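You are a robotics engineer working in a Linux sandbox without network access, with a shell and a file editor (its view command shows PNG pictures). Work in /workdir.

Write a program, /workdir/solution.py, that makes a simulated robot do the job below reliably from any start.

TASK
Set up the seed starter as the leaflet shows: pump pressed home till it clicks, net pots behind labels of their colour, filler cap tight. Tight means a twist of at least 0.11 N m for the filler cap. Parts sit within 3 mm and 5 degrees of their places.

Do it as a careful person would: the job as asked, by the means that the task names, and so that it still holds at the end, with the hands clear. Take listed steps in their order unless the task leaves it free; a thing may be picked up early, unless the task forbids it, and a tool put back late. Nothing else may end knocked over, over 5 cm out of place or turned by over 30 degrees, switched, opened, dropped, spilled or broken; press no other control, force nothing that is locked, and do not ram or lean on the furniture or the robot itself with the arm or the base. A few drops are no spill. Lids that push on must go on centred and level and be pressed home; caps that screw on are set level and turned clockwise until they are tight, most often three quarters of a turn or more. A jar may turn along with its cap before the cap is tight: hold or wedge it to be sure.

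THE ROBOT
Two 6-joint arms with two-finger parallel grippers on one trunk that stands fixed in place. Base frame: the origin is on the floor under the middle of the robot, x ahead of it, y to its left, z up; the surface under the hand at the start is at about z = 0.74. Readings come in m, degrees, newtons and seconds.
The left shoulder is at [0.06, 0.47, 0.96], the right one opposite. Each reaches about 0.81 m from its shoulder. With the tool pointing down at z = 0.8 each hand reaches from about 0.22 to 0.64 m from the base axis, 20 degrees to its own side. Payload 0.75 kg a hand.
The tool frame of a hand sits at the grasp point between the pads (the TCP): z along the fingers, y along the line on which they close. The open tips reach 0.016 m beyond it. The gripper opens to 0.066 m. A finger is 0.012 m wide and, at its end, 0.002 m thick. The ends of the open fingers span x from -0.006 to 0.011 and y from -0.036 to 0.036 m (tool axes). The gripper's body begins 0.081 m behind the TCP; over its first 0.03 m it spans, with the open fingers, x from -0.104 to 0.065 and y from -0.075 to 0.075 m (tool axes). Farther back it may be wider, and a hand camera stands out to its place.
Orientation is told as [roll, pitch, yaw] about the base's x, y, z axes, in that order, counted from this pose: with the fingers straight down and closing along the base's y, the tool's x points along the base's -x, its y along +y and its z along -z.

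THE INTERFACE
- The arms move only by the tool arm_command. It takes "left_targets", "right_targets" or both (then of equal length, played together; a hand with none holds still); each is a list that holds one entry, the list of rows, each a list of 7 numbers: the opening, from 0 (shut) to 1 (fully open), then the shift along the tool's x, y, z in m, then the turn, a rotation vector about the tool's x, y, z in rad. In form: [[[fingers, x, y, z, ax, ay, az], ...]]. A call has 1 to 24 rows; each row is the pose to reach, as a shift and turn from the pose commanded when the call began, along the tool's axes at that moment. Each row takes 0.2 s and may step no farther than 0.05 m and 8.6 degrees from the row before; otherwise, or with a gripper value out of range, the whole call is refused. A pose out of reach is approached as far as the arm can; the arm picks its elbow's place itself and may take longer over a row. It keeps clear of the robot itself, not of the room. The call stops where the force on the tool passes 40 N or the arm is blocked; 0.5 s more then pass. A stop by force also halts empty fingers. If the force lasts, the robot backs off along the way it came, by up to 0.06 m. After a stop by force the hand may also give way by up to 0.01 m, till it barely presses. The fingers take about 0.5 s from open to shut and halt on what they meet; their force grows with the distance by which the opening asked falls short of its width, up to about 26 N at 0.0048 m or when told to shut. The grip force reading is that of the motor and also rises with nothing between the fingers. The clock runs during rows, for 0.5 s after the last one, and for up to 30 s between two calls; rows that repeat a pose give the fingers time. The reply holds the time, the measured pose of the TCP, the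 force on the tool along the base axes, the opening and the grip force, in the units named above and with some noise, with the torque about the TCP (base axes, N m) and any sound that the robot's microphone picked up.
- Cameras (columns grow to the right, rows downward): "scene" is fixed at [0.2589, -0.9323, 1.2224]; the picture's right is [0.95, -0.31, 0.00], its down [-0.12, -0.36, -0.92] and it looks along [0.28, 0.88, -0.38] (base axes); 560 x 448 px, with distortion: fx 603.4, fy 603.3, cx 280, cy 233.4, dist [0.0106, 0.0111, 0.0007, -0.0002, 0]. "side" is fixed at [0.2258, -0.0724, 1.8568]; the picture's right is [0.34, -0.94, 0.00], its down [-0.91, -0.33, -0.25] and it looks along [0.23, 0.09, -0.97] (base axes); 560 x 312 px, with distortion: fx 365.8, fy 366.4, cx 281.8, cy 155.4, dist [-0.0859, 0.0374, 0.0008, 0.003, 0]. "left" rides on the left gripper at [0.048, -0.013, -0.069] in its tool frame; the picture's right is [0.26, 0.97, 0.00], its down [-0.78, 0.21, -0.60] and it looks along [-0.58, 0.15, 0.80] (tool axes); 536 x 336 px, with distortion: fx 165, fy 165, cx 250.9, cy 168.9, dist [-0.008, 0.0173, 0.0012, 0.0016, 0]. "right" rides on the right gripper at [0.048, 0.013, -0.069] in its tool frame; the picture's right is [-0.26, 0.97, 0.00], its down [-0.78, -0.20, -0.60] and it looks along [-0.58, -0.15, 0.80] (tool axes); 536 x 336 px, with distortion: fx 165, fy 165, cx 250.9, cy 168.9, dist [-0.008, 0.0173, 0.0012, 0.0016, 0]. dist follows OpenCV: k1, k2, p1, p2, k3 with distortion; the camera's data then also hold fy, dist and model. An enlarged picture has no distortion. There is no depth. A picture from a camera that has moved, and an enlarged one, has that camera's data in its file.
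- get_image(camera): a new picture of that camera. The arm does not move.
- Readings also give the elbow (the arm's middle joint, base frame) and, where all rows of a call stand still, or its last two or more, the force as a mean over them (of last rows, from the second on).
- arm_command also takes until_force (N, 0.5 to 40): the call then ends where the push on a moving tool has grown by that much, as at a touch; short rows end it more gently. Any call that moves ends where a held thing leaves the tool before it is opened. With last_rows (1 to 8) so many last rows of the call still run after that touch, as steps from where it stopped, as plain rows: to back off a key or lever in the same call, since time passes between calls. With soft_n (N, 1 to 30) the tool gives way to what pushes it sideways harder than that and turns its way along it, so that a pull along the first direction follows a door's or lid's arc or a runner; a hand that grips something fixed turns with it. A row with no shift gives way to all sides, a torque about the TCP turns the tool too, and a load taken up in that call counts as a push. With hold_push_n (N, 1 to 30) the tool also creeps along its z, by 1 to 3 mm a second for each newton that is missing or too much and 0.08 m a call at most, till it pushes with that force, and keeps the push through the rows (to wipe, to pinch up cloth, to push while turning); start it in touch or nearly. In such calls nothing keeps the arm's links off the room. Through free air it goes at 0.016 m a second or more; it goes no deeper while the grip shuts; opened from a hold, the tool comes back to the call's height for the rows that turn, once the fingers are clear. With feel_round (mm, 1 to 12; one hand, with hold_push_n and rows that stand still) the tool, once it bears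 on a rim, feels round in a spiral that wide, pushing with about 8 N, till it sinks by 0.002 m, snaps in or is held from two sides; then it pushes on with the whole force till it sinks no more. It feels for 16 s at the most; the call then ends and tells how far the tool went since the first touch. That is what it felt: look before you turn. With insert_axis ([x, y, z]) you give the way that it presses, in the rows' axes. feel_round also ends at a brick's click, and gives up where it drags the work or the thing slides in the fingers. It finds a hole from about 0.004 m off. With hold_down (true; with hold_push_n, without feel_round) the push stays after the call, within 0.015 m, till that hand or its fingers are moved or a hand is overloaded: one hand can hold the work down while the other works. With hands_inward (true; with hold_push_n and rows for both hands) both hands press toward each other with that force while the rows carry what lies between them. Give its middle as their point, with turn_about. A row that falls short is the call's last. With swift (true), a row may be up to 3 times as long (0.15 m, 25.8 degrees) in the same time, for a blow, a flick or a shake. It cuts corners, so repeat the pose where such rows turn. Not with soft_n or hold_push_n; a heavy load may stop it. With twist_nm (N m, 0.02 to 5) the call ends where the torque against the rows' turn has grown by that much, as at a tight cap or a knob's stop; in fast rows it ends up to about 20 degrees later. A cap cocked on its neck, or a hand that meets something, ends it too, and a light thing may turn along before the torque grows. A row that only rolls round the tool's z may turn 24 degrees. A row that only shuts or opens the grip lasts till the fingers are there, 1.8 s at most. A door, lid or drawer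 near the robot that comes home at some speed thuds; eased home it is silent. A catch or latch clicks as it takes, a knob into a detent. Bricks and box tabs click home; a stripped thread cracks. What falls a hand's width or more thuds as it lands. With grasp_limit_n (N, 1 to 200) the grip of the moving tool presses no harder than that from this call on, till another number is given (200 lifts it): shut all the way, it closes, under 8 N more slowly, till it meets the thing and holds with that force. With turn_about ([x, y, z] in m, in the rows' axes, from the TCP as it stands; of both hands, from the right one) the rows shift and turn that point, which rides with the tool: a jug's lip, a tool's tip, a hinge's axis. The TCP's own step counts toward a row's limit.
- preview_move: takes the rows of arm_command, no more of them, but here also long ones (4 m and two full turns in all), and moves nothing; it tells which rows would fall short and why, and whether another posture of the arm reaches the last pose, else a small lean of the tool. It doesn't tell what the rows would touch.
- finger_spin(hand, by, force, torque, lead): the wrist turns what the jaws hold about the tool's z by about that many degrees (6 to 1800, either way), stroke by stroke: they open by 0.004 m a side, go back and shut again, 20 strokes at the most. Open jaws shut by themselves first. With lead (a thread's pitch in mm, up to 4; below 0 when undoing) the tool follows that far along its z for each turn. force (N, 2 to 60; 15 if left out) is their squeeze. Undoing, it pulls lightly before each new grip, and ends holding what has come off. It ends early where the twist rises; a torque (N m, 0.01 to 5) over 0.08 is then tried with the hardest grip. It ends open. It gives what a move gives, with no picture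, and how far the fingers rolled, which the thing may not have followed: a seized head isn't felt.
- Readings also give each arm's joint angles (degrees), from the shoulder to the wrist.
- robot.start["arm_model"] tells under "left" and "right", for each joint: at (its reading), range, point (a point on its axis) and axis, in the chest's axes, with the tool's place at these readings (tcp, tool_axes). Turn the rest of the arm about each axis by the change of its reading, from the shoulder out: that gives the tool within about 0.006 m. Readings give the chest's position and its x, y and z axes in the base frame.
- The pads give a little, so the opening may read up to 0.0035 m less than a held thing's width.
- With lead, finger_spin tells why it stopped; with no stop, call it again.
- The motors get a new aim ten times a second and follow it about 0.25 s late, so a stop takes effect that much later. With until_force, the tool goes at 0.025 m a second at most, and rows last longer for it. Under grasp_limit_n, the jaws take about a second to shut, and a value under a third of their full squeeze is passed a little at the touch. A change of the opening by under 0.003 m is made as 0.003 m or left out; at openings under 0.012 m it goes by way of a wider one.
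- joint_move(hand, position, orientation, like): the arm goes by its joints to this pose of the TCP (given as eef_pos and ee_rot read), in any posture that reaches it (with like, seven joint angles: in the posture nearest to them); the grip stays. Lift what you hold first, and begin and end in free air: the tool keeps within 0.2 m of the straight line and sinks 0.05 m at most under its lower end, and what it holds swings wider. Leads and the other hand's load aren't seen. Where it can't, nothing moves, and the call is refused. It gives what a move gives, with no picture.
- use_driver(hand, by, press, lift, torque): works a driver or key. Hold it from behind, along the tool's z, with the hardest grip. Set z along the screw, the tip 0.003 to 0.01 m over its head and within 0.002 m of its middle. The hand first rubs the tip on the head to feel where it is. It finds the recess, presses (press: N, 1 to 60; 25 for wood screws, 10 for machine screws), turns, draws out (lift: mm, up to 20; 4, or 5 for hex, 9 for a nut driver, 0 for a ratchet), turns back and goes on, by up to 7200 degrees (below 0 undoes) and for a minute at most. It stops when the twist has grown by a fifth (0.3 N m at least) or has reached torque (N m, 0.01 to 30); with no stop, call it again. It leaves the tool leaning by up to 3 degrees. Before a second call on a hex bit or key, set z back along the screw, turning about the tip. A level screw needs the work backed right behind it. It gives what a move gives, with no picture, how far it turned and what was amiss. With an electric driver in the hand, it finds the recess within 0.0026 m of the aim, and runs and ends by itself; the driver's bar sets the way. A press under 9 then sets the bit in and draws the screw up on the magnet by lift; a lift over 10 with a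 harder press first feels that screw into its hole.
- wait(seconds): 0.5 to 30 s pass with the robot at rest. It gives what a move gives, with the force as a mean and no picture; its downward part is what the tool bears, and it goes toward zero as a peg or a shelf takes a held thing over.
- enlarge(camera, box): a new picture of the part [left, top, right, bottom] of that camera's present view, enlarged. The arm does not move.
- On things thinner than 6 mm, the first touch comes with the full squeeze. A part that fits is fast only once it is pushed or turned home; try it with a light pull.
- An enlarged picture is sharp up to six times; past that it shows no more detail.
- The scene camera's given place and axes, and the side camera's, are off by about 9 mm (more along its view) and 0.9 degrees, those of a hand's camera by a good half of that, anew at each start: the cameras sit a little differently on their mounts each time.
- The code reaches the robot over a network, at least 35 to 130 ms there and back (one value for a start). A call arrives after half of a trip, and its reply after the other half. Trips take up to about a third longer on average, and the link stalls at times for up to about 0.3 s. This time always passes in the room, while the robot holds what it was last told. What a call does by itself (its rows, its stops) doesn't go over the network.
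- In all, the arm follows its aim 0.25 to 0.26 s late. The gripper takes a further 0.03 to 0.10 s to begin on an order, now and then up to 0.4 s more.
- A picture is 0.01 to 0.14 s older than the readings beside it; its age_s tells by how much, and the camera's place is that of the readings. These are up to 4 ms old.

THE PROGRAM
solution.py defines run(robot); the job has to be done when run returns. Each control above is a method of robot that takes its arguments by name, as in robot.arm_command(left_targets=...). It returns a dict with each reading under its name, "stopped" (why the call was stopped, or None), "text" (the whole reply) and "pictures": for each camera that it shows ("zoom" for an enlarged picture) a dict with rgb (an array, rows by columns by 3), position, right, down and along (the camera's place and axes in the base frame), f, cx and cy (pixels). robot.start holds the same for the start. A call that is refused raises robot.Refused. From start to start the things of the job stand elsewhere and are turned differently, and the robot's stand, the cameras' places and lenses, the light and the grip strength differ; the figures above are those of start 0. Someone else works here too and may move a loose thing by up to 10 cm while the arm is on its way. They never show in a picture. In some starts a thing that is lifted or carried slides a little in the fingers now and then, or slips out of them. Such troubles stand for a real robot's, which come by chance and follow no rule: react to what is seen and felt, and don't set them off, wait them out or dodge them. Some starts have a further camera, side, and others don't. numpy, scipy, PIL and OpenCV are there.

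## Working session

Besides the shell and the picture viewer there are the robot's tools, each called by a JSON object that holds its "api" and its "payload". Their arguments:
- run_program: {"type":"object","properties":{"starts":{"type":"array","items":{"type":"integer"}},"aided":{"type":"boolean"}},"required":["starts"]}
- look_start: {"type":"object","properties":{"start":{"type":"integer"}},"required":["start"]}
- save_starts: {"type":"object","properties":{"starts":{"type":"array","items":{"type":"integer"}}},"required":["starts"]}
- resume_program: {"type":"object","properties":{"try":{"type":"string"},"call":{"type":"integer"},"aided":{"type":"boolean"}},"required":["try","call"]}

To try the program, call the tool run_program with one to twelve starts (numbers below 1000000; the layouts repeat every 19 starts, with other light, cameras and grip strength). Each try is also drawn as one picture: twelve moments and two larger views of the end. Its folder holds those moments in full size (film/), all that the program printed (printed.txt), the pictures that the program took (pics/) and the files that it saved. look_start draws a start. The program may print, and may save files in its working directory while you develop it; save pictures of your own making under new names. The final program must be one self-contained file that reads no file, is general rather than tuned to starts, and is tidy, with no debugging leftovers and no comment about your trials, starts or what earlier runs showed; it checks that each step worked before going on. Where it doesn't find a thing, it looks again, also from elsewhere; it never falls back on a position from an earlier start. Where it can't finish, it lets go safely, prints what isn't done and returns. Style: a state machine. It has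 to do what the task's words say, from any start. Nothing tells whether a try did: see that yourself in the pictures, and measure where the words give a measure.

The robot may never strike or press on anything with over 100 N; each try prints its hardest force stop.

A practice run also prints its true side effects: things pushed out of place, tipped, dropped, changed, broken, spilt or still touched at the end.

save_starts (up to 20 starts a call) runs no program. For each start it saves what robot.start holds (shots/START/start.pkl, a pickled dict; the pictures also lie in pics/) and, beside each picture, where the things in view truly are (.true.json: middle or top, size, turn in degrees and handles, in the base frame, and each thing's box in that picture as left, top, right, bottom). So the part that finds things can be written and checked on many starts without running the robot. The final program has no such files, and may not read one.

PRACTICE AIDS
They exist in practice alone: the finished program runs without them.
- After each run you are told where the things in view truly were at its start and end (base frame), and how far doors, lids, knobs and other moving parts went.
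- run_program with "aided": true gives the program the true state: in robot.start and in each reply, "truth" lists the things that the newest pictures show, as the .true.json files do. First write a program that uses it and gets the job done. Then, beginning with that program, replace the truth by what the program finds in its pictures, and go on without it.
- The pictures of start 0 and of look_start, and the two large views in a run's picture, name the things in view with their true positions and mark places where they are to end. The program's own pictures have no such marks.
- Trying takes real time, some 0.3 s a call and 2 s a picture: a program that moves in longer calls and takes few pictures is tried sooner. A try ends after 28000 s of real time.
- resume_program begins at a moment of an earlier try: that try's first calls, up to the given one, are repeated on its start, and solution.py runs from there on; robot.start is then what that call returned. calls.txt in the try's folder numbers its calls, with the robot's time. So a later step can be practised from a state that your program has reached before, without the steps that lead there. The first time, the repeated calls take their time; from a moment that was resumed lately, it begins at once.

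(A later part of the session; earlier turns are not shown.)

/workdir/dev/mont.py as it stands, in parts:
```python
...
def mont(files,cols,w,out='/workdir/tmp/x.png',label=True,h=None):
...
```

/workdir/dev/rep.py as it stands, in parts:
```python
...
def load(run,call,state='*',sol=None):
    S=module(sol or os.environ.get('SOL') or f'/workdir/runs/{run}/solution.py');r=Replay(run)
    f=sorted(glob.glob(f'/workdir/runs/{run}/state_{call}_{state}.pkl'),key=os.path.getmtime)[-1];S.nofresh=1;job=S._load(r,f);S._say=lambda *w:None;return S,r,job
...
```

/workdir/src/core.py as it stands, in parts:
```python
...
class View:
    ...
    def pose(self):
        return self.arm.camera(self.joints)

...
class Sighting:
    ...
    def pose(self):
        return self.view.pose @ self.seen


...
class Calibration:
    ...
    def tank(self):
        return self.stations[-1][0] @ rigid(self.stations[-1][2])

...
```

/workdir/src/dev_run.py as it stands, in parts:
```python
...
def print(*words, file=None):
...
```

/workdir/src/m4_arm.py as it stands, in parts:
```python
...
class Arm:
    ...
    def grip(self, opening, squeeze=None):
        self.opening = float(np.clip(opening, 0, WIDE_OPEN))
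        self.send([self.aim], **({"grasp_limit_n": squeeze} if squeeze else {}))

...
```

```bash
cd /workdir; ls src; cat src/build.sh src/dev_log.py src/dev_run.py dev/go.sh dev/rep.py dev/sum.py dev/ed.py; cat tmp/tr.py
```

```text
build.sh
core.py
dev_collect.py
dev_log.py
dev_run.py
dev_x.py
m0_head.py
m1_geometry.py
m2_shapes.py
m3_kinds.py
m4_arm.py
m5_world.py
m6_views.py
m7_fitting.py
m8_finding.py
m9_planning.py
ma_looking.py
mb_handling.py
mc_job.py
#!/bin/bash
# build.sh [extra dev files...] -> ../solution.py
cd /workdir/src
python3 - "$@" <<'PY'
import sys,glob
parts=[open(f).read().strip('\n') for f in sorted(glob.glob('m*.py'))]
open('/workdir/src/core.py','w').write('\n\n\n'.join(parts)+'\n')
if sys.argv[1:]!=['core']: open('/workdir/solution.py','w').write('\n\n\n'.join(parts+[open(f).read().strip('\n') for f in sys.argv[1:]])+'\n')
PY
import pickle as _pickle, time as _time, os as _os


class Logged:
    """Development only: records every call."""

    def __init__(self, robot):
        self._robot, self.start, self.Refused = robot, robot.start, robot.Refused
        self.calls, self.truth, self.count = [], robot.start.get("truth"), 0
        self.note = ""

    def __getattr__(self, name):
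        if name not in ("arm_command", "enlarge", "get_image", "wait", "joint_move", "finger_spin", "preview_move"):

        def call(**arguments):
            reply = getattr(self._robot, name)(**arguments)
            self.count += 1
            kept = dict(reply)
            kept["pictures"] = {key: {**picture, "rgb": cv2.imencode(".png", picture["rgb"])[1]}
                                for key, picture in (reply.get("pictures") or {}).items()}
            self.truth = reply.get("truth") or self.truth
            self.calls.append((name, arguments, kept, self.note, _time.process_time()))
            return reply
        return call

    def save(self, **more):
        _pickle.dump(dict(start=self.start, calls=self.calls, **more), open("log.pkl", "wb"))
import io as _io, traceback as _tb, glob as _glob, json as _json
_NAMES = {'seed starter tank': TANK, 'grow deck': DECK, 'green net pot': POTS['green'], 'purple net pot': POTS['purple'],
          'orange net pot': POTS['orange'], 'peat cone': CONE, 'sprouting dome': DOME, 'lamp post': POST,
          'lamp hood': HOOD, 'water pump': PUMP, 'filler cap': CAP}


def _shared(robot):
    table = {"robot": robot, **{"kind " + name: kind for name, kind in _NAMES.items()}}
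    table.update({name: value for name, value in globals().items()
                  if isinstance(value, Obstacle) or isinstance(value, type) and value.__module__ == Job.__module__})
    return table


def _dump(job, robot, path):
    ids = {id(value): name for name, value in _shared(robot).items()}
    for view in job.views:
        view.fields = {}
        for name in ("image", "colours", "clear"):
            view.__dict__.pop(name, None)

    class P(_pickle.Pickler):
        def persistent_id(self, value):
            return ids.get(id(value))
    with open(path, "wb") as file:
        P(file).dump((job, robot.count))


def _load(robot, path):
    table = _shared(robot)

    class U(_pickle.Unpickler):
        def persistent_load(self, name):
            return table[name]
    job, robot.count = U(open(path, "rb")).load()
    for arm in job.arms:
        arm.__dict__.setdefault("sounds", "")
    return job


def _say(*words):
    with open("trace.txt", "a") as file:
        print(*words, file=file)


_measure = measure_grasp


def print(*words, file=None):
    import builtins
    if file is not None:
        return builtins.print(*words, file=file)
    _say("  TROUBLE", *words)
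    if "Trouble" not in _tb.format_exc(limit=0) and "NoneType: None" not in _tb.format_exc(limit=0):
        _say(_tb.format_exc(limit=-3))


def measure_grasp(world, arm, *more):
    before = arm.grasp.pose
    seen = _measure(world, arm, *more)
    change = motion_of(inverse(arm.grasp.pose) @ before)
    _say("     grasp", seen, (change[:3] / MM).round(1), (change[3:] / DEG).round(1), "w", round(arm.width / MM, 1))
    return seen


_sight = sight


def sight(world, view, thing, covariance, radius=0.0, pose=None):
    found = _sight(world, view, thing, covariance, radius, pose)
    start = thing.pose if pose is None else pose
    _say("     sight #%d" % view.arm.robot.count, thing.kind.name, "m%.2f s%.2f t%.2f" % (found.match, found.share, tint(found, thing.kind)),
         ((apply(found.pose, thing.kind.mesh.centre) - apply(start, thing.kind.mesh.centre)) / MM).round(1),
         (pose_change(start, found.pose)[3:] / DEG).round(1))
    if hasattr(view.arm.robot, "sights"):
        view.arm.robot.sights.append((view.arm.robot.count, thing.kind, found))
    return found


_lower = Fitter.lower


def _logged_lower(self, height, *more, **named):
    left = _lower(self, height, *more, **named)
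    _say("     lower to %.1f" % (height / MM), named.get("force", ""), "->", (self.place / MM).round(1), self.arm.reply[self.arm.side + "_contact_force"], self.arm.reply["stopped"] or "", self.arm.reply.get("heard", ""))
    if 0 and self.arm.held and self.arm.held.kind is HOOD and _json.load(open("/workdir/tmp/dev.json")).get("only"):
        snap(self.arm, self.arm.held.pose[:3, 3], 0.1)
        t = {t["name"]: t for t in self.arm.robot.truth}
        if "lamp post" in t and "lamp hood" in t:
            _say("         ", [(t[n]["centre"], t[n]["yaw"], t[n]["tilt"], t[n]["foot_top_z"]) for n in ("lamp post", "lamp hood")])
    return left


Fitter.lower = _logged_lower


def _truth_line(job, robot):
    things = {t["name"]: t for t in robot.truth or []}
    if "seed starter tank" in things:
        robot.true_tank = things["seed starter tank"]
    tank = getattr(robot, "true_tank", None)
    mine = [t for t in robot.truth or [] if job.part and _NAMES.get(t["name"]) is job.part.kind]
    if tank and mine:
        frame = inverse(planar(*tank["centre"], tank["yaw"] * DEG) @ shift([0, 0, -0.043]))
        t = min(mine, key=lambda t: length(np.array(t["centre"]) - job.part.centre))
        _say("     TRUE", t["name"], (apply(frame, np.array(t["centre"])) / MM).round(1), "yaw", round(wrap((t["yaw"] - tank["yaw"]) * DEG) / DEG),
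             "tilt", t["tilt"], "| believed", (apply(inverse(job.tank.pose), job.part.centre) / MM).round(1))


def _drive(job, robot, config, save=True):
    np.set_printoptions(suppress=True, linewidth=200)
    while job.state != "done":
        if save:
            _dump(job, robot, "state_%d_%s.pkl" % (robot.count, job.state))
        move = job.move
        _say("#%d t%.0f" % (robot.count, max(arm.reply["time"] for arm in job.arms)), job.state,
             job.part.kind.name if job.part else "",
             "%s lean %d w%.0f cost %.1f" % (move.arm.side, 180 - lean_of(move.pose @ move.grip.pose) / DEG, move.grip.width / MM, move.cost)
             if move and job.state in ("pick", "carry") else "")
        here = job.state + (" " + job.part.kind.name if job.part else "")
        if any(here.startswith(stop) for stop in config.get("stop", [])):
            return
        robot.note, state = here, job.state
        if state == "next_part" and config.get("only"):
            job.slots = [slot for slot in job.slots if any(word in slot.kind.name for word in config["only"])]
        job.step()
        if state in ("check", "tighten"):
            _truth_line(job, robot)


def run(robot):
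    cv2.setNumThreads(1)
    config = _json.load(open("/workdir/tmp/dev.json"))
    robot = Logged(robot)
    try:
        if robot.start["time"] > 0.3:
            job = _load(robot, config["resume"])
            robot.first = robot.count
            _say("resumed", config["resume"], robot.start["time"], max(arm.reply["time"] for arm in job.arms))
        else:
            job = Job(robot)
        if "experiment" in globals():
            experiment(job, robot)
        else:
            _drive(job, robot, config)
    except Exception:
        _say(_tb.format_exc(limit=-1) if "Trouble" in _tb.format_exc(limit=0) else _tb.format_exc(limit=-3))
    finally:
        robot.save(first=getattr(robot, "__dict__").get("first", 0))
#!/bin/bash
# go.sh STATEFILE 'stop1,stop2' [extra dev file]
cd /workdir
python3 - "$1" "$2" <<'PY'
import sys,json,glob
json.dump(dict(resume=(glob.glob('/workdir/runs/'+sys.argv[1]+'*')+[''])[0] if sys.argv[1] else '',stop=[s for s in sys.argv[2].split(',') if s],only=[s for s in __import__('os').environ.get('ONLY','').split(',') if s]),open('/workdir/tmp/dev.json','w'));print(open('/workdir/tmp/dev.json').read())
PY
src/build.sh dev_log.py dev_run.py $3 && python3 -c "import solution"
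"""rep.py RUN [first_call] : replays a run offline from the state at first_call using that run's own solution.py (or SOL env)"""
import sys,os,glob,pickle,types,runpy,numpy as np,cv2
sys.path.insert(0,'/workdir/dev');import mont
np.set_printoptions(precision=2,suppress=True,linewidth=190)
def module(path):
    m=types.ModuleType('<run_path>');sys.modules['<run_path>']=m;exec(compile(open(path).read(),path,'exec'),m.__dict__);return m
class End(Exception): pass
class Replay:
    class Refused(Exception): pass
    def __init__(s,run):
        s.L=pickle.load(open(f'/workdir/runs/{run}/log.pkl','rb'));s.start=s.L['start'];s.first=s.L.get('first',0);s.count=s.first;s.sights=[];s.truth=None
    def __getattr__(s,name):
        if name not in('arm_command','enlarge','wait','joint_move','get_image'): raise AttributeError(name)
        def call(**k):
            i=s.count-s.first
            if i>=len(s.L['calls']) or s.L['calls'][i][0]!=name: raise End(f'at {s.count}')
            s.count+=1;r=dict(s.L['calls'][i][2]);r['pictures']={c:{**p,'rgb':cv2.imdecode(p['rgb'],1)} for c,p in r['pictures'].items()};s.truth=r.get('truth') or s.truth;return r
        return call
def load(run,call,state='*',sol=None):
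    S=module(sol or os.environ.get('SOL') or f'/workdir/runs/{run}/solution.py');r=Replay(run)
    f=sorted(glob.glob(f'/workdir/runs/{run}/state_{call}_{state}.pkl'),key=os.path.getmtime)[-1];S.nofresh=1;job=S._load(r,f);S._say=lambda *w:None;return S,r,job
def draw(S,v,mesh,seen,im=None,col=(255,0,0),s=1,n=150):
    if im is None: im=cv2.resize(v.rgb,None,fx=s,fy=s,interpolation=cv2.INTER_CUBIC)
    P,_,_=S.Tracer(v,mesh,masked=False).outline(seen,n);A=S.apply(seen,P)
    for u in (v.pixels(A[A[:,2]>.01])+.5)*s-.5:
        if abs(u).max()<5000: cv2.circle(im,tuple(int(round(a*16)) for a in u),12,col,-1,cv2.LINE_AA,4)
    return im
def show(ims,cols,w): mont.mont([np.ascontiguousarray(i[:,:,::-1]) for i in ims],cols,w)
if __name__=='__main__':
    run=sys.argv[1];want=[int(a) for a in sys.argv[2:]];ims=[]
    states=sorted({int(os.path.basename(f).split('_')[1]) for f in glob.glob(f'/workdir/runs/{run}/state_*')})
    for c in want:
        S,r,job=load(run,max(s for s in states if s<c))
        try:
            while r.count<c: job.step()
        except Exception as e: pass
        p=r.L['calls'][c-1-r.first][2]['pictures']['zoom'];im=cv2.imdecode(p['rgb'],1)
        for (n,k,g),col in zip([x for x in r.sights if x[0]==c],[(255,0,0),(0,255,0),(255,255,0),(0,255,255)]*3): draw(S,g.view,k.mesh,g.seen,im,col)
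        cv2.putText(im,str(c),(3,16),0,.6,(255,255,0),2);ims.append(im)
    show(ims,min(3,len(ims)) if len(ims)!=4 else 2,440 if len(ims)>4 or len(ims)==3 else 536)
"""sum.py RUNPREFIX : short summary of traces"""
import sys,glob,re
for d in sorted(glob.glob(f'/workdir/runs/{sys.argv[1]}_*'),key=lambda d:int(d.split('start')[1])):
    L=open(d+'/trace.txt').read().split('\n');st=int(d.split('start')[1]);heads=[l for l in L if l.startswith('#')]
    print(f'== {st} (L{st%19})',heads[-1][:30],'picks',sum(' pick ' in l for l in heads))
    last=''
    for i,l in enumerate(L):
        if l.startswith('#'): last=l.split()[0]
        if 'TROUBLE' in l and 'is set up' not in l: print('  ',last,l[10:130].replace('; the commanded pose is now the measured one',''))
        if re.match(r'\w*Error',l): print('     ',L[i-3].strip()[:90],l[:100])
def edit(path,*pairs):
    p='/workdir/src/'+path;s=open(p).read()
    for a,b in pairs:
        assert s.count(a)>=1,(path,a[:70]);s=s.replace(a,b)
    open(p,'w').write(s)
def between(path,start,end,new):
    p='/workdir/src/'+path;s=open(p).read();a=s.index(start);b=s.index(end,a+1) if end else len(s)
    open(p,'w').write(s[:a]+new+s[b:])
import json,glob,sys
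def truth(i):
    out=[]
    for f in glob.glob(f'/workdir/shots/{i}/pics/*.true.json'):
        for t in json.load(open(f))['things']:
            if not any(o['name']==t['name'] and o['centre']==t['centre'] for o in out): out.append(t)
    return sorted(out,key=lambda t:t['name'])
if __name__=='__main__':
    names=sorted({t['name'] for t in truth(0)})
    for n in names:
        print('==',n)
        for i in range(19):
            print(i,' | '.join('%d,%d,%d y%d%s'%(*[round(1000*c) for c in t['centre']],t['yaw'],(' t%d'%t['tilt'] if t['tilt'] else '')) for t in truth(i) if t['name']==n),end=' ;; ')
        print()
```

```bash
cd /workdir; python3 dev/sum.py 021 | cut -c1-220; df -h /workdir | tail -1; du -sh runs; ls runs/021_start26 | head -30; free -g
```

```text
== 19 (L0) #569 t984 finish peat cone  picks 9
   #389 check: the peat cone is not seen in its place
   #417 plan: no way to move the peat cone
   #435 check: 'NoneType' object has no attribute 'arm'
      File "solution.py", line 2177, in check AttributeError: 'NoneType' object has no attribute 'arm'
   #453 plan: no way to move the peat cone
   #473 plan: no way to move the peat cone
   #491 check: 'NoneType' object has no attribute 'arm'
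      File "solution.py", line 2177, in check AttributeError: 'NoneType' object has no attribute 'arm'
   #509 plan: no way to move the peat cone
   #529 plan: no way to move the peat cone
   #549 plan: no way to move the peat cone
   #569 plan: no way to move the peat cone
   #569 Not fitted: peat cone, peat cone, dome, dome, dome, filler cap, lamp post, lamp hood
== 22 (L3) #368 t599 finish pump  picks 14
   #216 pick: the left hand was stopped: stopped in row 7 (left hand): the force on the tool passed its limit at 48 N (the readi
   #230 pick: the left hand was stopped: stopped in row 7 (left hand): the force on the tool passed its limit at 49 N (the readi
   #244 pick: the left hand was stopped: stopped in row 7 (left hand): the force on the tool passed its limit at 52 N (the readi
   #258 pick: the left hand was stopped: stopped in row 7 (left hand): the force on the tool passed its limit at 50 N (the readi
   #272 pick: the left hand was stopped: stopped in row 7 (left hand): the force on the tool passed its limit at 50 N (the readi
   #290 pick: the left hand was stopped: stopped in row 7 (left hand): the force on the tool passed its limit at 48 N (the readi
   #308 pick: the left hand was stopped: stopped in row 7 (left hand): the force on the tool passed its limit at 45 N (the readi
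   #326 pick: the left hand was stopped: stopped in row 7 (left hand): the force on the tool passed its limit at 47 N (the readi
   #344 pick: the left hand was stopped: stopped in row 7 (left hand): the force on the tool passed its limit at 47 N (the readi
   #362 pick: the left hand was stopped: stopped in row 7 (left hand): the force on the tool passed its limit at 49 N (the readi
   #368 Not fitted: pump, deck, green net pot, purple net pot, orange net pot, peat cone, peat cone, peat cone, dome, dome, dome
== 26 (L7) #763 t1063 finish lamp hood  picks 17
== 27 (L8) #799 t1109 finish lamp hood  picks 17
== 32 (L13) #326 t497 finish   picks 3
   #172 carry: the left arm was stopped on its way: stopped in row 5 (left hand): the held thing left the tool; the commanded po
   #239 pull_tank: the tank is not where it was
   #243 find_tank: the tank was not found
   #326 pull_tank: no hand can take hold of the tank
   #326 pull_tank: no hand can take hold of the tank
   #326 pull_tank: no hand can take hold of the tank
   #326 pull_tank: no hand can take hold of the tank
   #326 pull_tank: no hand can take hold of the tank
   #326 pull_tank: no hand can take hold of the tank
   #326 pull_tank: no hand can take hold of the tank
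   #326 Not fitted: any part
== 33 (L14) #505 t759 finish purple net po picks 6
   #305 check: the purple net pot is not seen in its place
   #360 check: the purple net pot is not seen in its place
   #386 plan: no way to move the purple net pot
   #403 plan: no way to move the purple net pot
   #420 plan: no way to move the purple net pot
   #437 plan: no way to move the purple net pot
   #454 plan: no way to move the purple net pot
   #471 plan: no way to move the purple net pot
   #488 plan: no way to move the purple net pot
   #505 plan: no way to move the purple net pot
   #505 Not fitted: purple net pot, orange net pot, peat cone, peat cone, peat cone, dome, dome, dome, filler cap, lamp post, la
/dev/vda        252G  4.0G   78G   5% /
2.4G	runs
calls.txt
film
film.png
log.pkl
pics
printed.txt
solution.py
state_0_wake.pkl
state_110_carry.pkl
state_110_plan.pkl
state_113_put_down.pkl
state_119_clear_way.pkl
state_119_pull_tank.pkl
state_155_next_part.pkl
state_155_pick.pkl
state_155_plan.pkl
state_155_read_labels.pkl
state_167_carry.pkl
state_167_plan.pkl
state_171_fit.pkl
state_176_secure.pkl
state_187_check.pkl
state_189_next_part.pkl
state_189_pick.pkl
state_189_plan.pkl
state_201_carry.pkl
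state_201_plan.pkl
state_205_fit.pkl
state_215_secure.pkl
state_219_check.pkl
               total        used        free      shared  buff/cache   available
Mem:               3           0           3           0           0           3
Swap:              0           0           0
```

```bash
cd /workdir; grep -v "sight #" runs/021_start22/trace.txt | sed -n 1,70p | cut -c1-170; cat runs/021_start22/printed.txt | tail -30 | cut -c1-260
```

```text
#0 t0 wake  
#8 t10 survey_table  
#57 t58 find_tank  
#94 t129 find_parts  
#94 t129 read_labels  
#97 t147 clear_way  
#97 t147 plan deck 
#97 t147 pick deck left lean 3 w57 cost 1.3
     grasp True [0.1 0.1 0.3] [0.3 0.  0.1] w 56.3
#108 t161 plan deck 
#108 t161 carry deck left lean 0 w57 cost 1.0
     grasp True [0.  0.1 0.2] [ 0.1 -0.1  0. ] w 56.3
#112 t169 put_down deck 
     lower to -0.5  -> [-0.9  0.8 -0.5] [-4.4, 0.5, 2.2]  
#118 t176 clear_way deck 
#118 t176 plan dome 
#118 t176 pick dome right lean 10 w48 cost 0.5
     grasp True [-1.7 -0.1 -1.3] [-0.3  0.3  0.1] w 44.5
#131 t197 plan dome 
#131 t197 carry dome right lean 9 w48 cost 0.4
     grasp True [ 0. -0. -0.] [ 0.   0.1 -0.2] w 44.5
#134 t202 put_down dome 
     lower to -0.5  -> [-1.3 -0.2 -0.8] [-2.1, -0.6, 0.4]  
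#140 t210 clear_way dome 
#140 t210 plan dome 
#140 t210 pick dome right lean 10 w48 cost 0.6
     grasp True [-0.3 -0.1 -1. ] [-0.  -0.4 -0.1] w 46.1
#149 t226 plan dome 
#149 t226 carry dome right lean 10 w48 cost 0.4
     grasp True [-0.  -0.   0.1] [ 0.1  0.1 -0. ] w 46.1
#152 t231 put_down dome 
     lower to -0.5  -> [1.1 1.1 0.4] [0.1, 2.4, -0.1]  
#158 t238 clear_way dome 
#158 t238 pull_tank  
#196 t313 read_labels  
#196 t313 next_part  
#196 t313 plan pump 
#196 t313 pick pump left lean 1 w13 cost 24.0
     grasp True [ 0.2  0.1 -0.1] [-0.  -0.1  0.7] w 11.5
#207 t328 plan pump 
#207 t328 carry pump left lean 0 w13 cost 23.3
     grasp True [-0.  -0.2 -0.4] [-0.3  1.6 -0.3] w 11.5
#210 t336 put_down pump 
     lower to -0.5  -> [-0.1 -1.5  0.3] [2.1, -2.4, -0.4]  
#216 t344 plan pump 
#216 t344 pick pump left lean 45 w13 cost 13.4
  TROUBLE pick: the left hand was stopped: stopped in row 7 (left hand): the force on the tool passed its limit at 48 N (the readings are from after the stop); the comman
#222 t356 recover pump 
#223 t358 search pump 
#230 t368 plan pump 
#230 t368 pick pump left lean 45 w13 cost 13.5
  TROUBLE pick: the left hand was stopped: stopped in row 7 (left hand): the force on the tool passed its limit at 49 N (the readings are from after the stop); the comman
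#236 t381 recover pump 
#237 t383 search pump 
#244 t393 plan pump 
#244 t393 pick pump left lean 45 w13 cost 13.5
  TROUBLE pick: the left hand was stopped: stopped in row 7 (left hand): the force on the tool passed its limit at 52 N (the readings are from after the stop); the comman
#250 t406 recover pump 
#251 t408 search pump 
#258 t418 plan pump 
#258 t418 pick pump left lean 45 w13 cost 13.5
  TROUBLE pick: the left hand was stopped: stopped in row 7 (left hand): the force on the tool passed its limit at 50 N (the readings are from after the stop); the comman
#264 t431 recover pump 
#265 t432 search pump 
#272 t443 plan pump 
#272 t443 pick pump left lean 45 w13 cost 13.5
  TROUBLE pick: the left hand was stopped: stopped in row 7 (left hand): the force on the tool passed its limit at 50 N (the readings are from after the stop); the comman
#282 t459 recover pump 
#283 t461 search pump 
#290 t471 plan pump 
```

View /workdir/runs/021_start22/film.png

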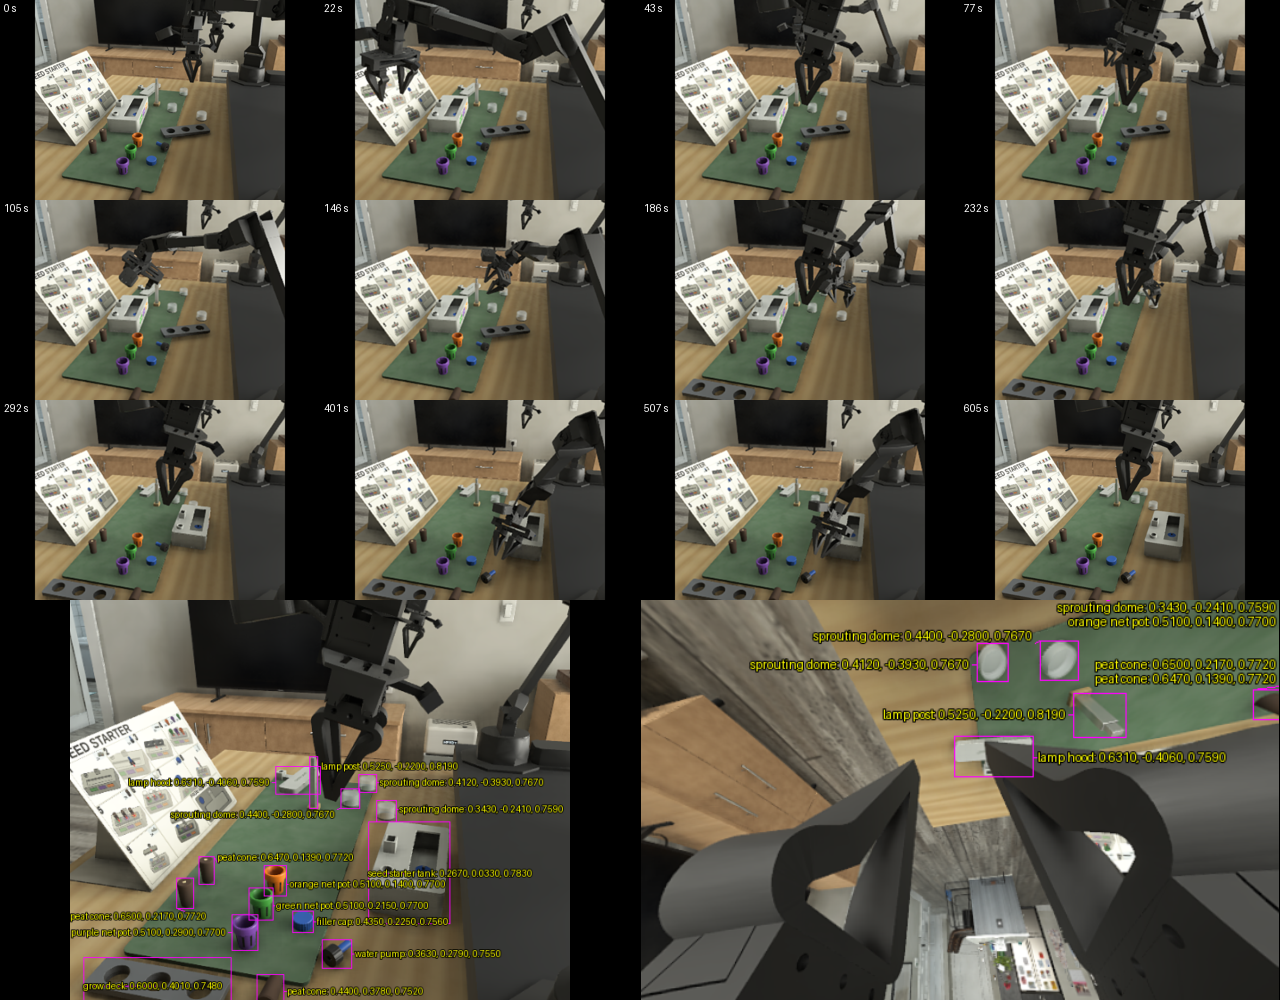

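```bash
cd /workdir; ls runs/021_start22/film; cd dev; cat > v1.py <<'E'
import rep,numpy as np
S,r,job=rep.load('021_start22',216,'pick')
print('tank',job.tank.pose[:3,3], 'pump',job.part.pose.round(3))
m=job.move
print('hand',(m.pose@m.grip.pose).round(3))
for i in range(216,223):
    n,a,k,note,_=r.L['calls'][i]
    print(i,n,k['left_eef_pos'],k['left_ee_rot'],k['left_contact_force'],k['left_ft_torque'],k['left_gripper_width'],k['left_joint angles'],(k['stopped'] or '')[:40], len(a.get('left_targets',[[]])[0]))
tr={}
for i,c in enumerate(r.L['calls']):
    for t in c[2].get('truth') or []:
        if t['name'] in('seed starter tank',):
            key=tuple(t['centre'])
            if tr.get(t['name'])!=key: print(i,c[3],t['name'],key,t['yaw'])
            tr[t['name']]=key
E
python3 v1.py
```

```text
00_0s.png
01_22s.png
02_43s.png
03_77s.png
04_105s.png
05_146s.png
06_186s.png
07_232s.png
08_292s.png
09_401s.png
10_507s.png
11_605s.png
tank [ 0.32 -0.02  0.74] pump [[ 0.   -0.87 -0.5   0.37]
 [-0.    0.5  -0.87  0.3 ]
 [ 1.    0.    0.    0.76]
 [ 0.    0.    0.    1.  ]]
hand [[-0.35 -0.87  0.35  0.36]
 [-0.61  0.5   0.61  0.28]
 [-0.71  0.   -0.71  0.75]
 [ 0.    0.    0.    1.  ]]
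216 arm_command [0.3297, 0.2547, 0.7992] [28.2, -18.3, 14.4] [-1.3, 2.0, 1.1] [-0.06, 0.02, -0.03] 0.0285 [53.2, 29.8, 0.0, 108.6, -28.4, 66.0, 89.6]  21
217 arm_command [0.3302, 0.2392, 0.803] [3.6, -43.6, 58.1] [-2.0, 2.4, 1.0] [-0.05, 0.05, -0.04] 0.0285 [59.5, 33.8, 0.0, 105.8, -37.6, 72.0, 141.3]  7
218 wait [0.3303, 0.239, 0.803] [3.6, -43.6, 58.1] [-1.2, 2.5, 1.2] [-0.01, 0.07, -0.05] 0.0285 [59.6, 33.8, 0.0, 105.8, -37.6, 72.0, 141.3]  0Traceback (most recent call last):
  File "/workdir/dev/v1.py", line 8, in <module>
    print(i,n,k['left_eef_pos'],k['left_ee_rot'],k['left_contact_force'],k['left_ft_torque'],k['left_gripper_width'],k['left_joint angles'],(k['stopped'] or '')[:40], len(a.get('left_targets',[[]])[0]))
              ~^^^^^^^^^^^^^^^^
KeyError: 'left_eef_pos'
```

```bash
cd /workdir/dev; sed -i "s/^    print(i,n,k\['left_eef_pos'\]/    if 'left_eef_pos' in k: print(i,n,k['left_eef_pos']/" v1.py; python3 v1.py | tail -n +10; python3 -c "
import cv2,mont
ims=[cv2.imread('/workdir/runs/021_start22/film/'+f) for f in ('08_292s.png','09_401s.png','10_507s.png','11_605s.png')]
mont.mont(ims,2,560)"
```

```text
217 arm_command [0.3302, 0.2392, 0.803] [3.6, -43.6, 58.1] [-2.0, 2.4, 1.0] [-0.05, 0.05, -0.04] 0.0285 [59.5, 33.8, 0.0, 105.8, -37.6, 72.0, 141.3]  7
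218 wait [0.3303, 0.239, 0.803] [3.6, -43.6, 58.1] [-1.2, 2.5, 1.2] [-0.01, 0.07, -0.05] 0.0285 [59.6, 33.8, 0.0, 105.8, -37.6, 72.0, 141.3]  0
220 arm_command [0.342, 0.2537, 0.7875] [3.0, -43.5, 58.6] [-1.1, -0.8, 6.0] [-0.48, 0.23, -0.1] 0.0285 [57.1, 35.2, 0.0, 107.4, -39.9, 68.5, 142.4]  3
221 arm_command [0.3465, 0.252, 0.7864] [1.3, -43.0, 57.3] [-0.6, 0.3, 2.0] [-0.21, 0.08, -0.04] 0.0285 [57.1, 34.7, 0.0, 108.6, -42.0, 66.1, 142.6] stopped in row 7 (left hand): the force  7
222 arm_command [0.3422, 0.2379, 0.8067] [0.4, -42.8, 57.9] [0.2, 0.7, -1.9] [-0.1, -0.05, 0.01] 0.0285 [58.7, 32.5, 0.0, 106.8, -40.2, 69.2, 141.2]  4
0 wake seed starter tank (0.609, -0.052, 0.791) -84.0
165 pull_tank seed starter tank (0.61, -0.051, 0.791) -84.0
166 pull_tank seed starter tank (0.47, -0.044, 0.791) -91.0
167 pull_tank seed starter tank (0.32, -0.018, 0.791) -91.0
171 pull_tank seed starter tank (0.324, -0.02, 0.783) -91.0
196 pick pump seed starter tank (0.267, 0.033, 0.783) -93.0
```

View /workdir/tmp/x.png

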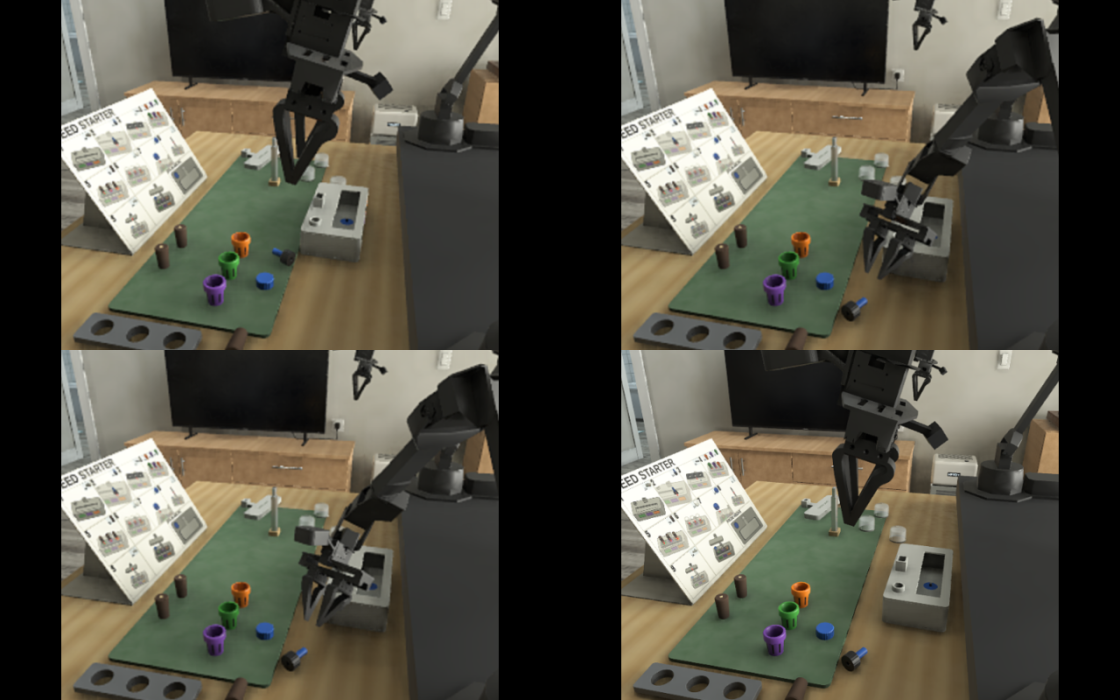

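```bash
cd /workdir/dev; cat > v2.py <<'E'
import pickle,glob,sys,numpy as np
for d in sorted(sum([glob.glob(f'/workdir/runs/{p}_*') for p in sys.argv[1:]],[])):
    try: L=pickle.load(open(d+'/log.pkl','rb'))
    except Exception as e: continue
    known={};out=[];tcp={}
    for i,c in enumerate(L['calls']):
        k=c[2]
        for s in('left','right'):
            if s+'_eef_pos' in k: tcp[s]=np.array(k[s+'_eef_pos'])
        T=k.get('truth') or []
        for name in {t['name'] for t in T}:
            now=[np.array(t['centre']) for t in T if t['name']==name]
            old=known.setdefault(name,[])
            cap=3 if name in('peat cone','sprouting dome') else 1
            for p in now:
                if old:
                    j=int(np.argmin([np.linalg.norm(p-o) for o in old]));dist=np.linalg.norm(p-old[j])
                    if dist>0.03 and len(old)<cap and i<60: old.append(p);continue
                    near=min(np.linalg.norm(p-x) for x in tcp.values()) if tcp else 9
                    if 0.04<dist<0.13 and abs(p[2]-old[j][2])<0.012 and near>0.05 and (c[3].split()[0] not in('carry','put_down','pull_tank') or name!='seed starter tank' and c[3].split()[0]=='pull_tank'):
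                        out.append(f"#{i} t{k.get('time')} [{c[3]}] {name} {old[j].round(3)}->{p.round(3)} d{dist:.3f} hand{near:.2f}")
                    old[j]=p
                else: old.append(p)
    print(d[-11:],len(L['calls']),{n for n in known if n not in('peat cone','sprouting dome','green net pot','purple net pot','orange net pot','lamp post','lamp hood','filler cap','water pump','grow deck','seed starter tank')});[print('   ',o) for o in out[:5]]
E
python3 v2.py 015 019 020 021
```

```text
015_start19 197 {'seed starter leaflet', 'green potting mat'}
    #147 t249.5 [pull_tank dome] sprouting dome [ 0.468 -0.262  0.767]->[ 0.439 -0.359  0.767] d0.101 hand0.31
    #147 t249.5 [pull_tank dome] sprouting dome [ 0.439 -0.359  0.767]->[ 0.468 -0.262  0.767] d0.101 hand0.22
    #148 t250.6 [pull_tank dome] sprouting dome [ 0.468 -0.262  0.767]->[ 0.439 -0.359  0.767] d0.101 hand0.31
    #148 t250.6 [pull_tank dome] sprouting dome [ 0.439 -0.359  0.767]->[ 0.468 -0.262  0.767] d0.101 hand0.22
    #149 tNone [pull_tank dome] sprouting dome [ 0.468 -0.262  0.767]->[ 0.439 -0.359  0.767] d0.101 hand0.31
015_start22 246 {'green potting mat'}
    #158 t252.4 [pull_tank dome] sprouting dome [ 0.442 -0.279  0.767]->[ 0.343 -0.239  0.759] d0.107 hand0.28
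    #158 t252.4 [pull_tank dome] sprouting dome [ 0.343 -0.239  0.759]->[ 0.442 -0.279  0.767] d0.107 hand0.24
    #159 t253.4 [pull_tank dome] sprouting dome [ 0.442 -0.279  0.767]->[ 0.343 -0.239  0.759] d0.107 hand0.28
    #159 t253.4 [pull_tank dome] sprouting dome [ 0.343 -0.239  0.759]->[ 0.442 -0.279  0.767] d0.107 hand0.24
    #160 tNone [pull_tank dome] sprouting dome [ 0.442 -0.279  0.767]->[ 0.343 -0.239  0.759] d0.107 hand0.28
015_start26 175 {'green potting mat'}
015_start27 109 {'green potting mat'}
    #102 t166.6 [pick deck] grow deck [0.378 0.004 0.755]->[0.321 0.037 0.753] d0.066 hand0.09
019_start19 372 {'seed starter leaflet', 'green potting mat'}
    #144 t238.7 [pull_tank dome] sprouting dome [ 0.468 -0.262  0.767]->[ 0.437 -0.36   0.767] d0.103 hand0.31
    #144 t238.7 [pull_tank dome] sprouting dome [ 0.437 -0.36   0.767]->[ 0.468 -0.262  0.767] d0.103 hand0.22
    #145 t239.8 [pull_tank dome] sprouting dome [ 0.468 -0.262  0.767]->[ 0.437 -0.36   0.767] d0.103 hand0.31
    #145 t239.8 [pull_tank dome] sprouting dome [ 0.437 -0.36   0.767]->[ 0.468 -0.262  0.767] d0.103 hand0.22
    #146 tNone [pull_tank dome] sprouting dome [ 0.468 -0.262  0.767]->[ 0.437 -0.36   0.767] d0.103 hand0.31
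019_start22 127 {'green potting mat'}
    #124 t200.4 [pick dome] sprouting dome [ 0.438 -0.176  0.767]->[ 0.441 -0.239  0.767] d0.063 hand0.10
019_start26 369 {'green potting mat'}
019_start28 388 {'green potting mat'}
020_start19 1256 {'seed starter leaflet', 'green potting mat'}
    #146 t239.4 [pick deck] sprouting dome [ 0.468 -0.262  0.767]->[ 0.356 -0.28   0.759] d0.114 hand0.27
    #146 t239.4 [pick deck] sprouting dome [ 0.356 -0.28   0.759]->[ 0.468 -0.262  0.767] d0.114 hand0.23
    #147 t240.6 [pick deck] sprouting dome [ 0.468 -0.262  0.767]->[ 0.356 -0.28   0.759] d0.114 hand0.27
    #147 t240.6 [pick deck] sprouting dome [ 0.356 -0.28   0.759]->[ 0.468 -0.262  0.767] d0.114 hand0.23
    #148 tNone [pick deck] sprouting dome [ 0.468 -0.262  0.767]->[ 0.356 -0.28   0.759] d0.114 hand0.27
020_start26 1236 {'green potting mat'}
020_start28 1218 {'seed starter leaflet', 'green potting mat'}
    #123 t194.9 [pick dome] sprouting dome [ 0.451 -0.186  0.767]->[ 0.465 -0.239  0.769] d0.055 hand0.10
021_start19 572 {'seed starter leaflet', 'green potting mat'}
    #144 t232.1 [pull_tank] sprouting dome [ 0.468 -0.262  0.767]->[ 0.437 -0.359  0.767] d0.102 hand0.31
    #144 t232.1 [pull_tank] sprouting dome [ 0.437 -0.359  0.767]->[ 0.468 -0.262  0.767] d0.102 hand0.22
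    #145 t233.2 [pull_tank] sprouting dome [ 0.468 -0.262  0.767]->[ 0.437 -0.359  0.767] d0.102 hand0.31
    #145 t233.2 [pull_tank] sprouting dome [ 0.437 -0.359  0.767]->[ 0.468 -0.262  0.767] d0.102 hand0.22
    #146 tNone [pull_tank] sprouting dome [ 0.468 -0.262  0.767]->[ 0.437 -0.359  0.767] d0.102 hand0.31
021_start22 372 {'green potting mat'}
    #140 t216.0 [pick dome] sprouting dome [ 0.438 -0.176  0.767]->[ 0.44  -0.28   0.767] d0.104 hand0.14
    #140 t216.0 [pick dome] sprouting dome [ 0.44  -0.28   0.767]->[ 0.438 -0.176  0.767] d0.104 hand0.07
    #141 t217.1 [pick dome] sprouting dome [ 0.438 -0.176  0.767]->[ 0.44  -0.28   0.767] d0.104 hand0.14
    #141 t217.1 [pick dome] sprouting dome [ 0.44  -0.28   0.767]->[ 0.438 -0.176  0.767] d0.104 hand0.07
    #142 tNone [pick dome] sprouting dome [ 0.438 -0.176  0.767]->[ 0.44  -0.28   0.767] d0.104 hand0.14
021_start26 765 {'seed starter leaflet', 'green potting mat'}
    #350 t520.5 [fit peat cone] peat cone [ 0.326 -0.005  0.814]->[ 0.336 -0.068  0.808] d0.064 hand0.08
    #351 t521.3 [secure peat cone] peat cone [ 0.327 -0.005  0.814]->[ 0.336 -0.068  0.808] d0.064 hand0.08
    #352 t522.2 [secure peat cone] peat cone [ 0.327 -0.006  0.808]->[ 0.336 -0.068  0.808] d0.063 hand0.08
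    #353 t523.6 [secure peat cone] peat cone [ 0.336 -0.068  0.808]->[ 0.327 -0.006  0.808] d0.063 hand0.06
    #353 t523.6 [secure peat cone] peat cone [ 0.327 -0.006  0.808]->[ 0.336 -0.068  0.808] d0.063 hand0.09
021_start27 801 {'green potting mat'}
    #388 t571.7 [secure peat cone] peat cone [ 0.336 -0.012  0.815]->[ 0.337 -0.075  0.808] d0.063 hand0.07
    #389 t572.7 [secure peat cone] peat cone [ 0.336 -0.012  0.815]->[ 0.337 -0.075  0.808] d0.063 hand0.07
    #390 t574.1 [secure peat cone] peat cone [ 0.336 -0.012  0.808]->[ 0.337 -0.075  0.808] d0.063 hand0.08
    #391 t575.5 [secure peat cone] peat cone [ 0.336 -0.012  0.808]->[ 0.337 -0.075  0.808] d0.063 hand0.11
    #391 t575.5 [secure peat cone] peat cone [ 0.337 -0.075  0.808]->[ 0.336 -0.012  0.808] d0.063 hand0.09
021_start32 328 {'seed starter leaflet', 'green potting mat'}
    #239 t371.0 [pull_tank] orange net pot [0.51 0.14 0.77]->[0.548 0.183 0.77 ] d0.057 hand0.37
    #239 t371.0 [pull_tank] purple net pot [0.51 0.29 0.77]->[0.539 0.332 0.77 ] d0.051 hand0.43
    #239 t371.0 [pull_tank] sprouting dome [ 0.468 -0.289  0.767]->[ 0.529 -0.248  0.767] d0.073 hand0.13
    #239 t371.0 [pull_tank] green net pot [0.51  0.215 0.77 ]->[0.544 0.258 0.77 ] d0.055 hand0.44
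    #239 t371.0 [pull_tank] lamp hood [ 0.621 -0.336  0.759]->[ 0.684 -0.287  0.759] d0.080 hand0.19
021_start33 508 {'seed starter leaflet', 'green potting mat'}
```

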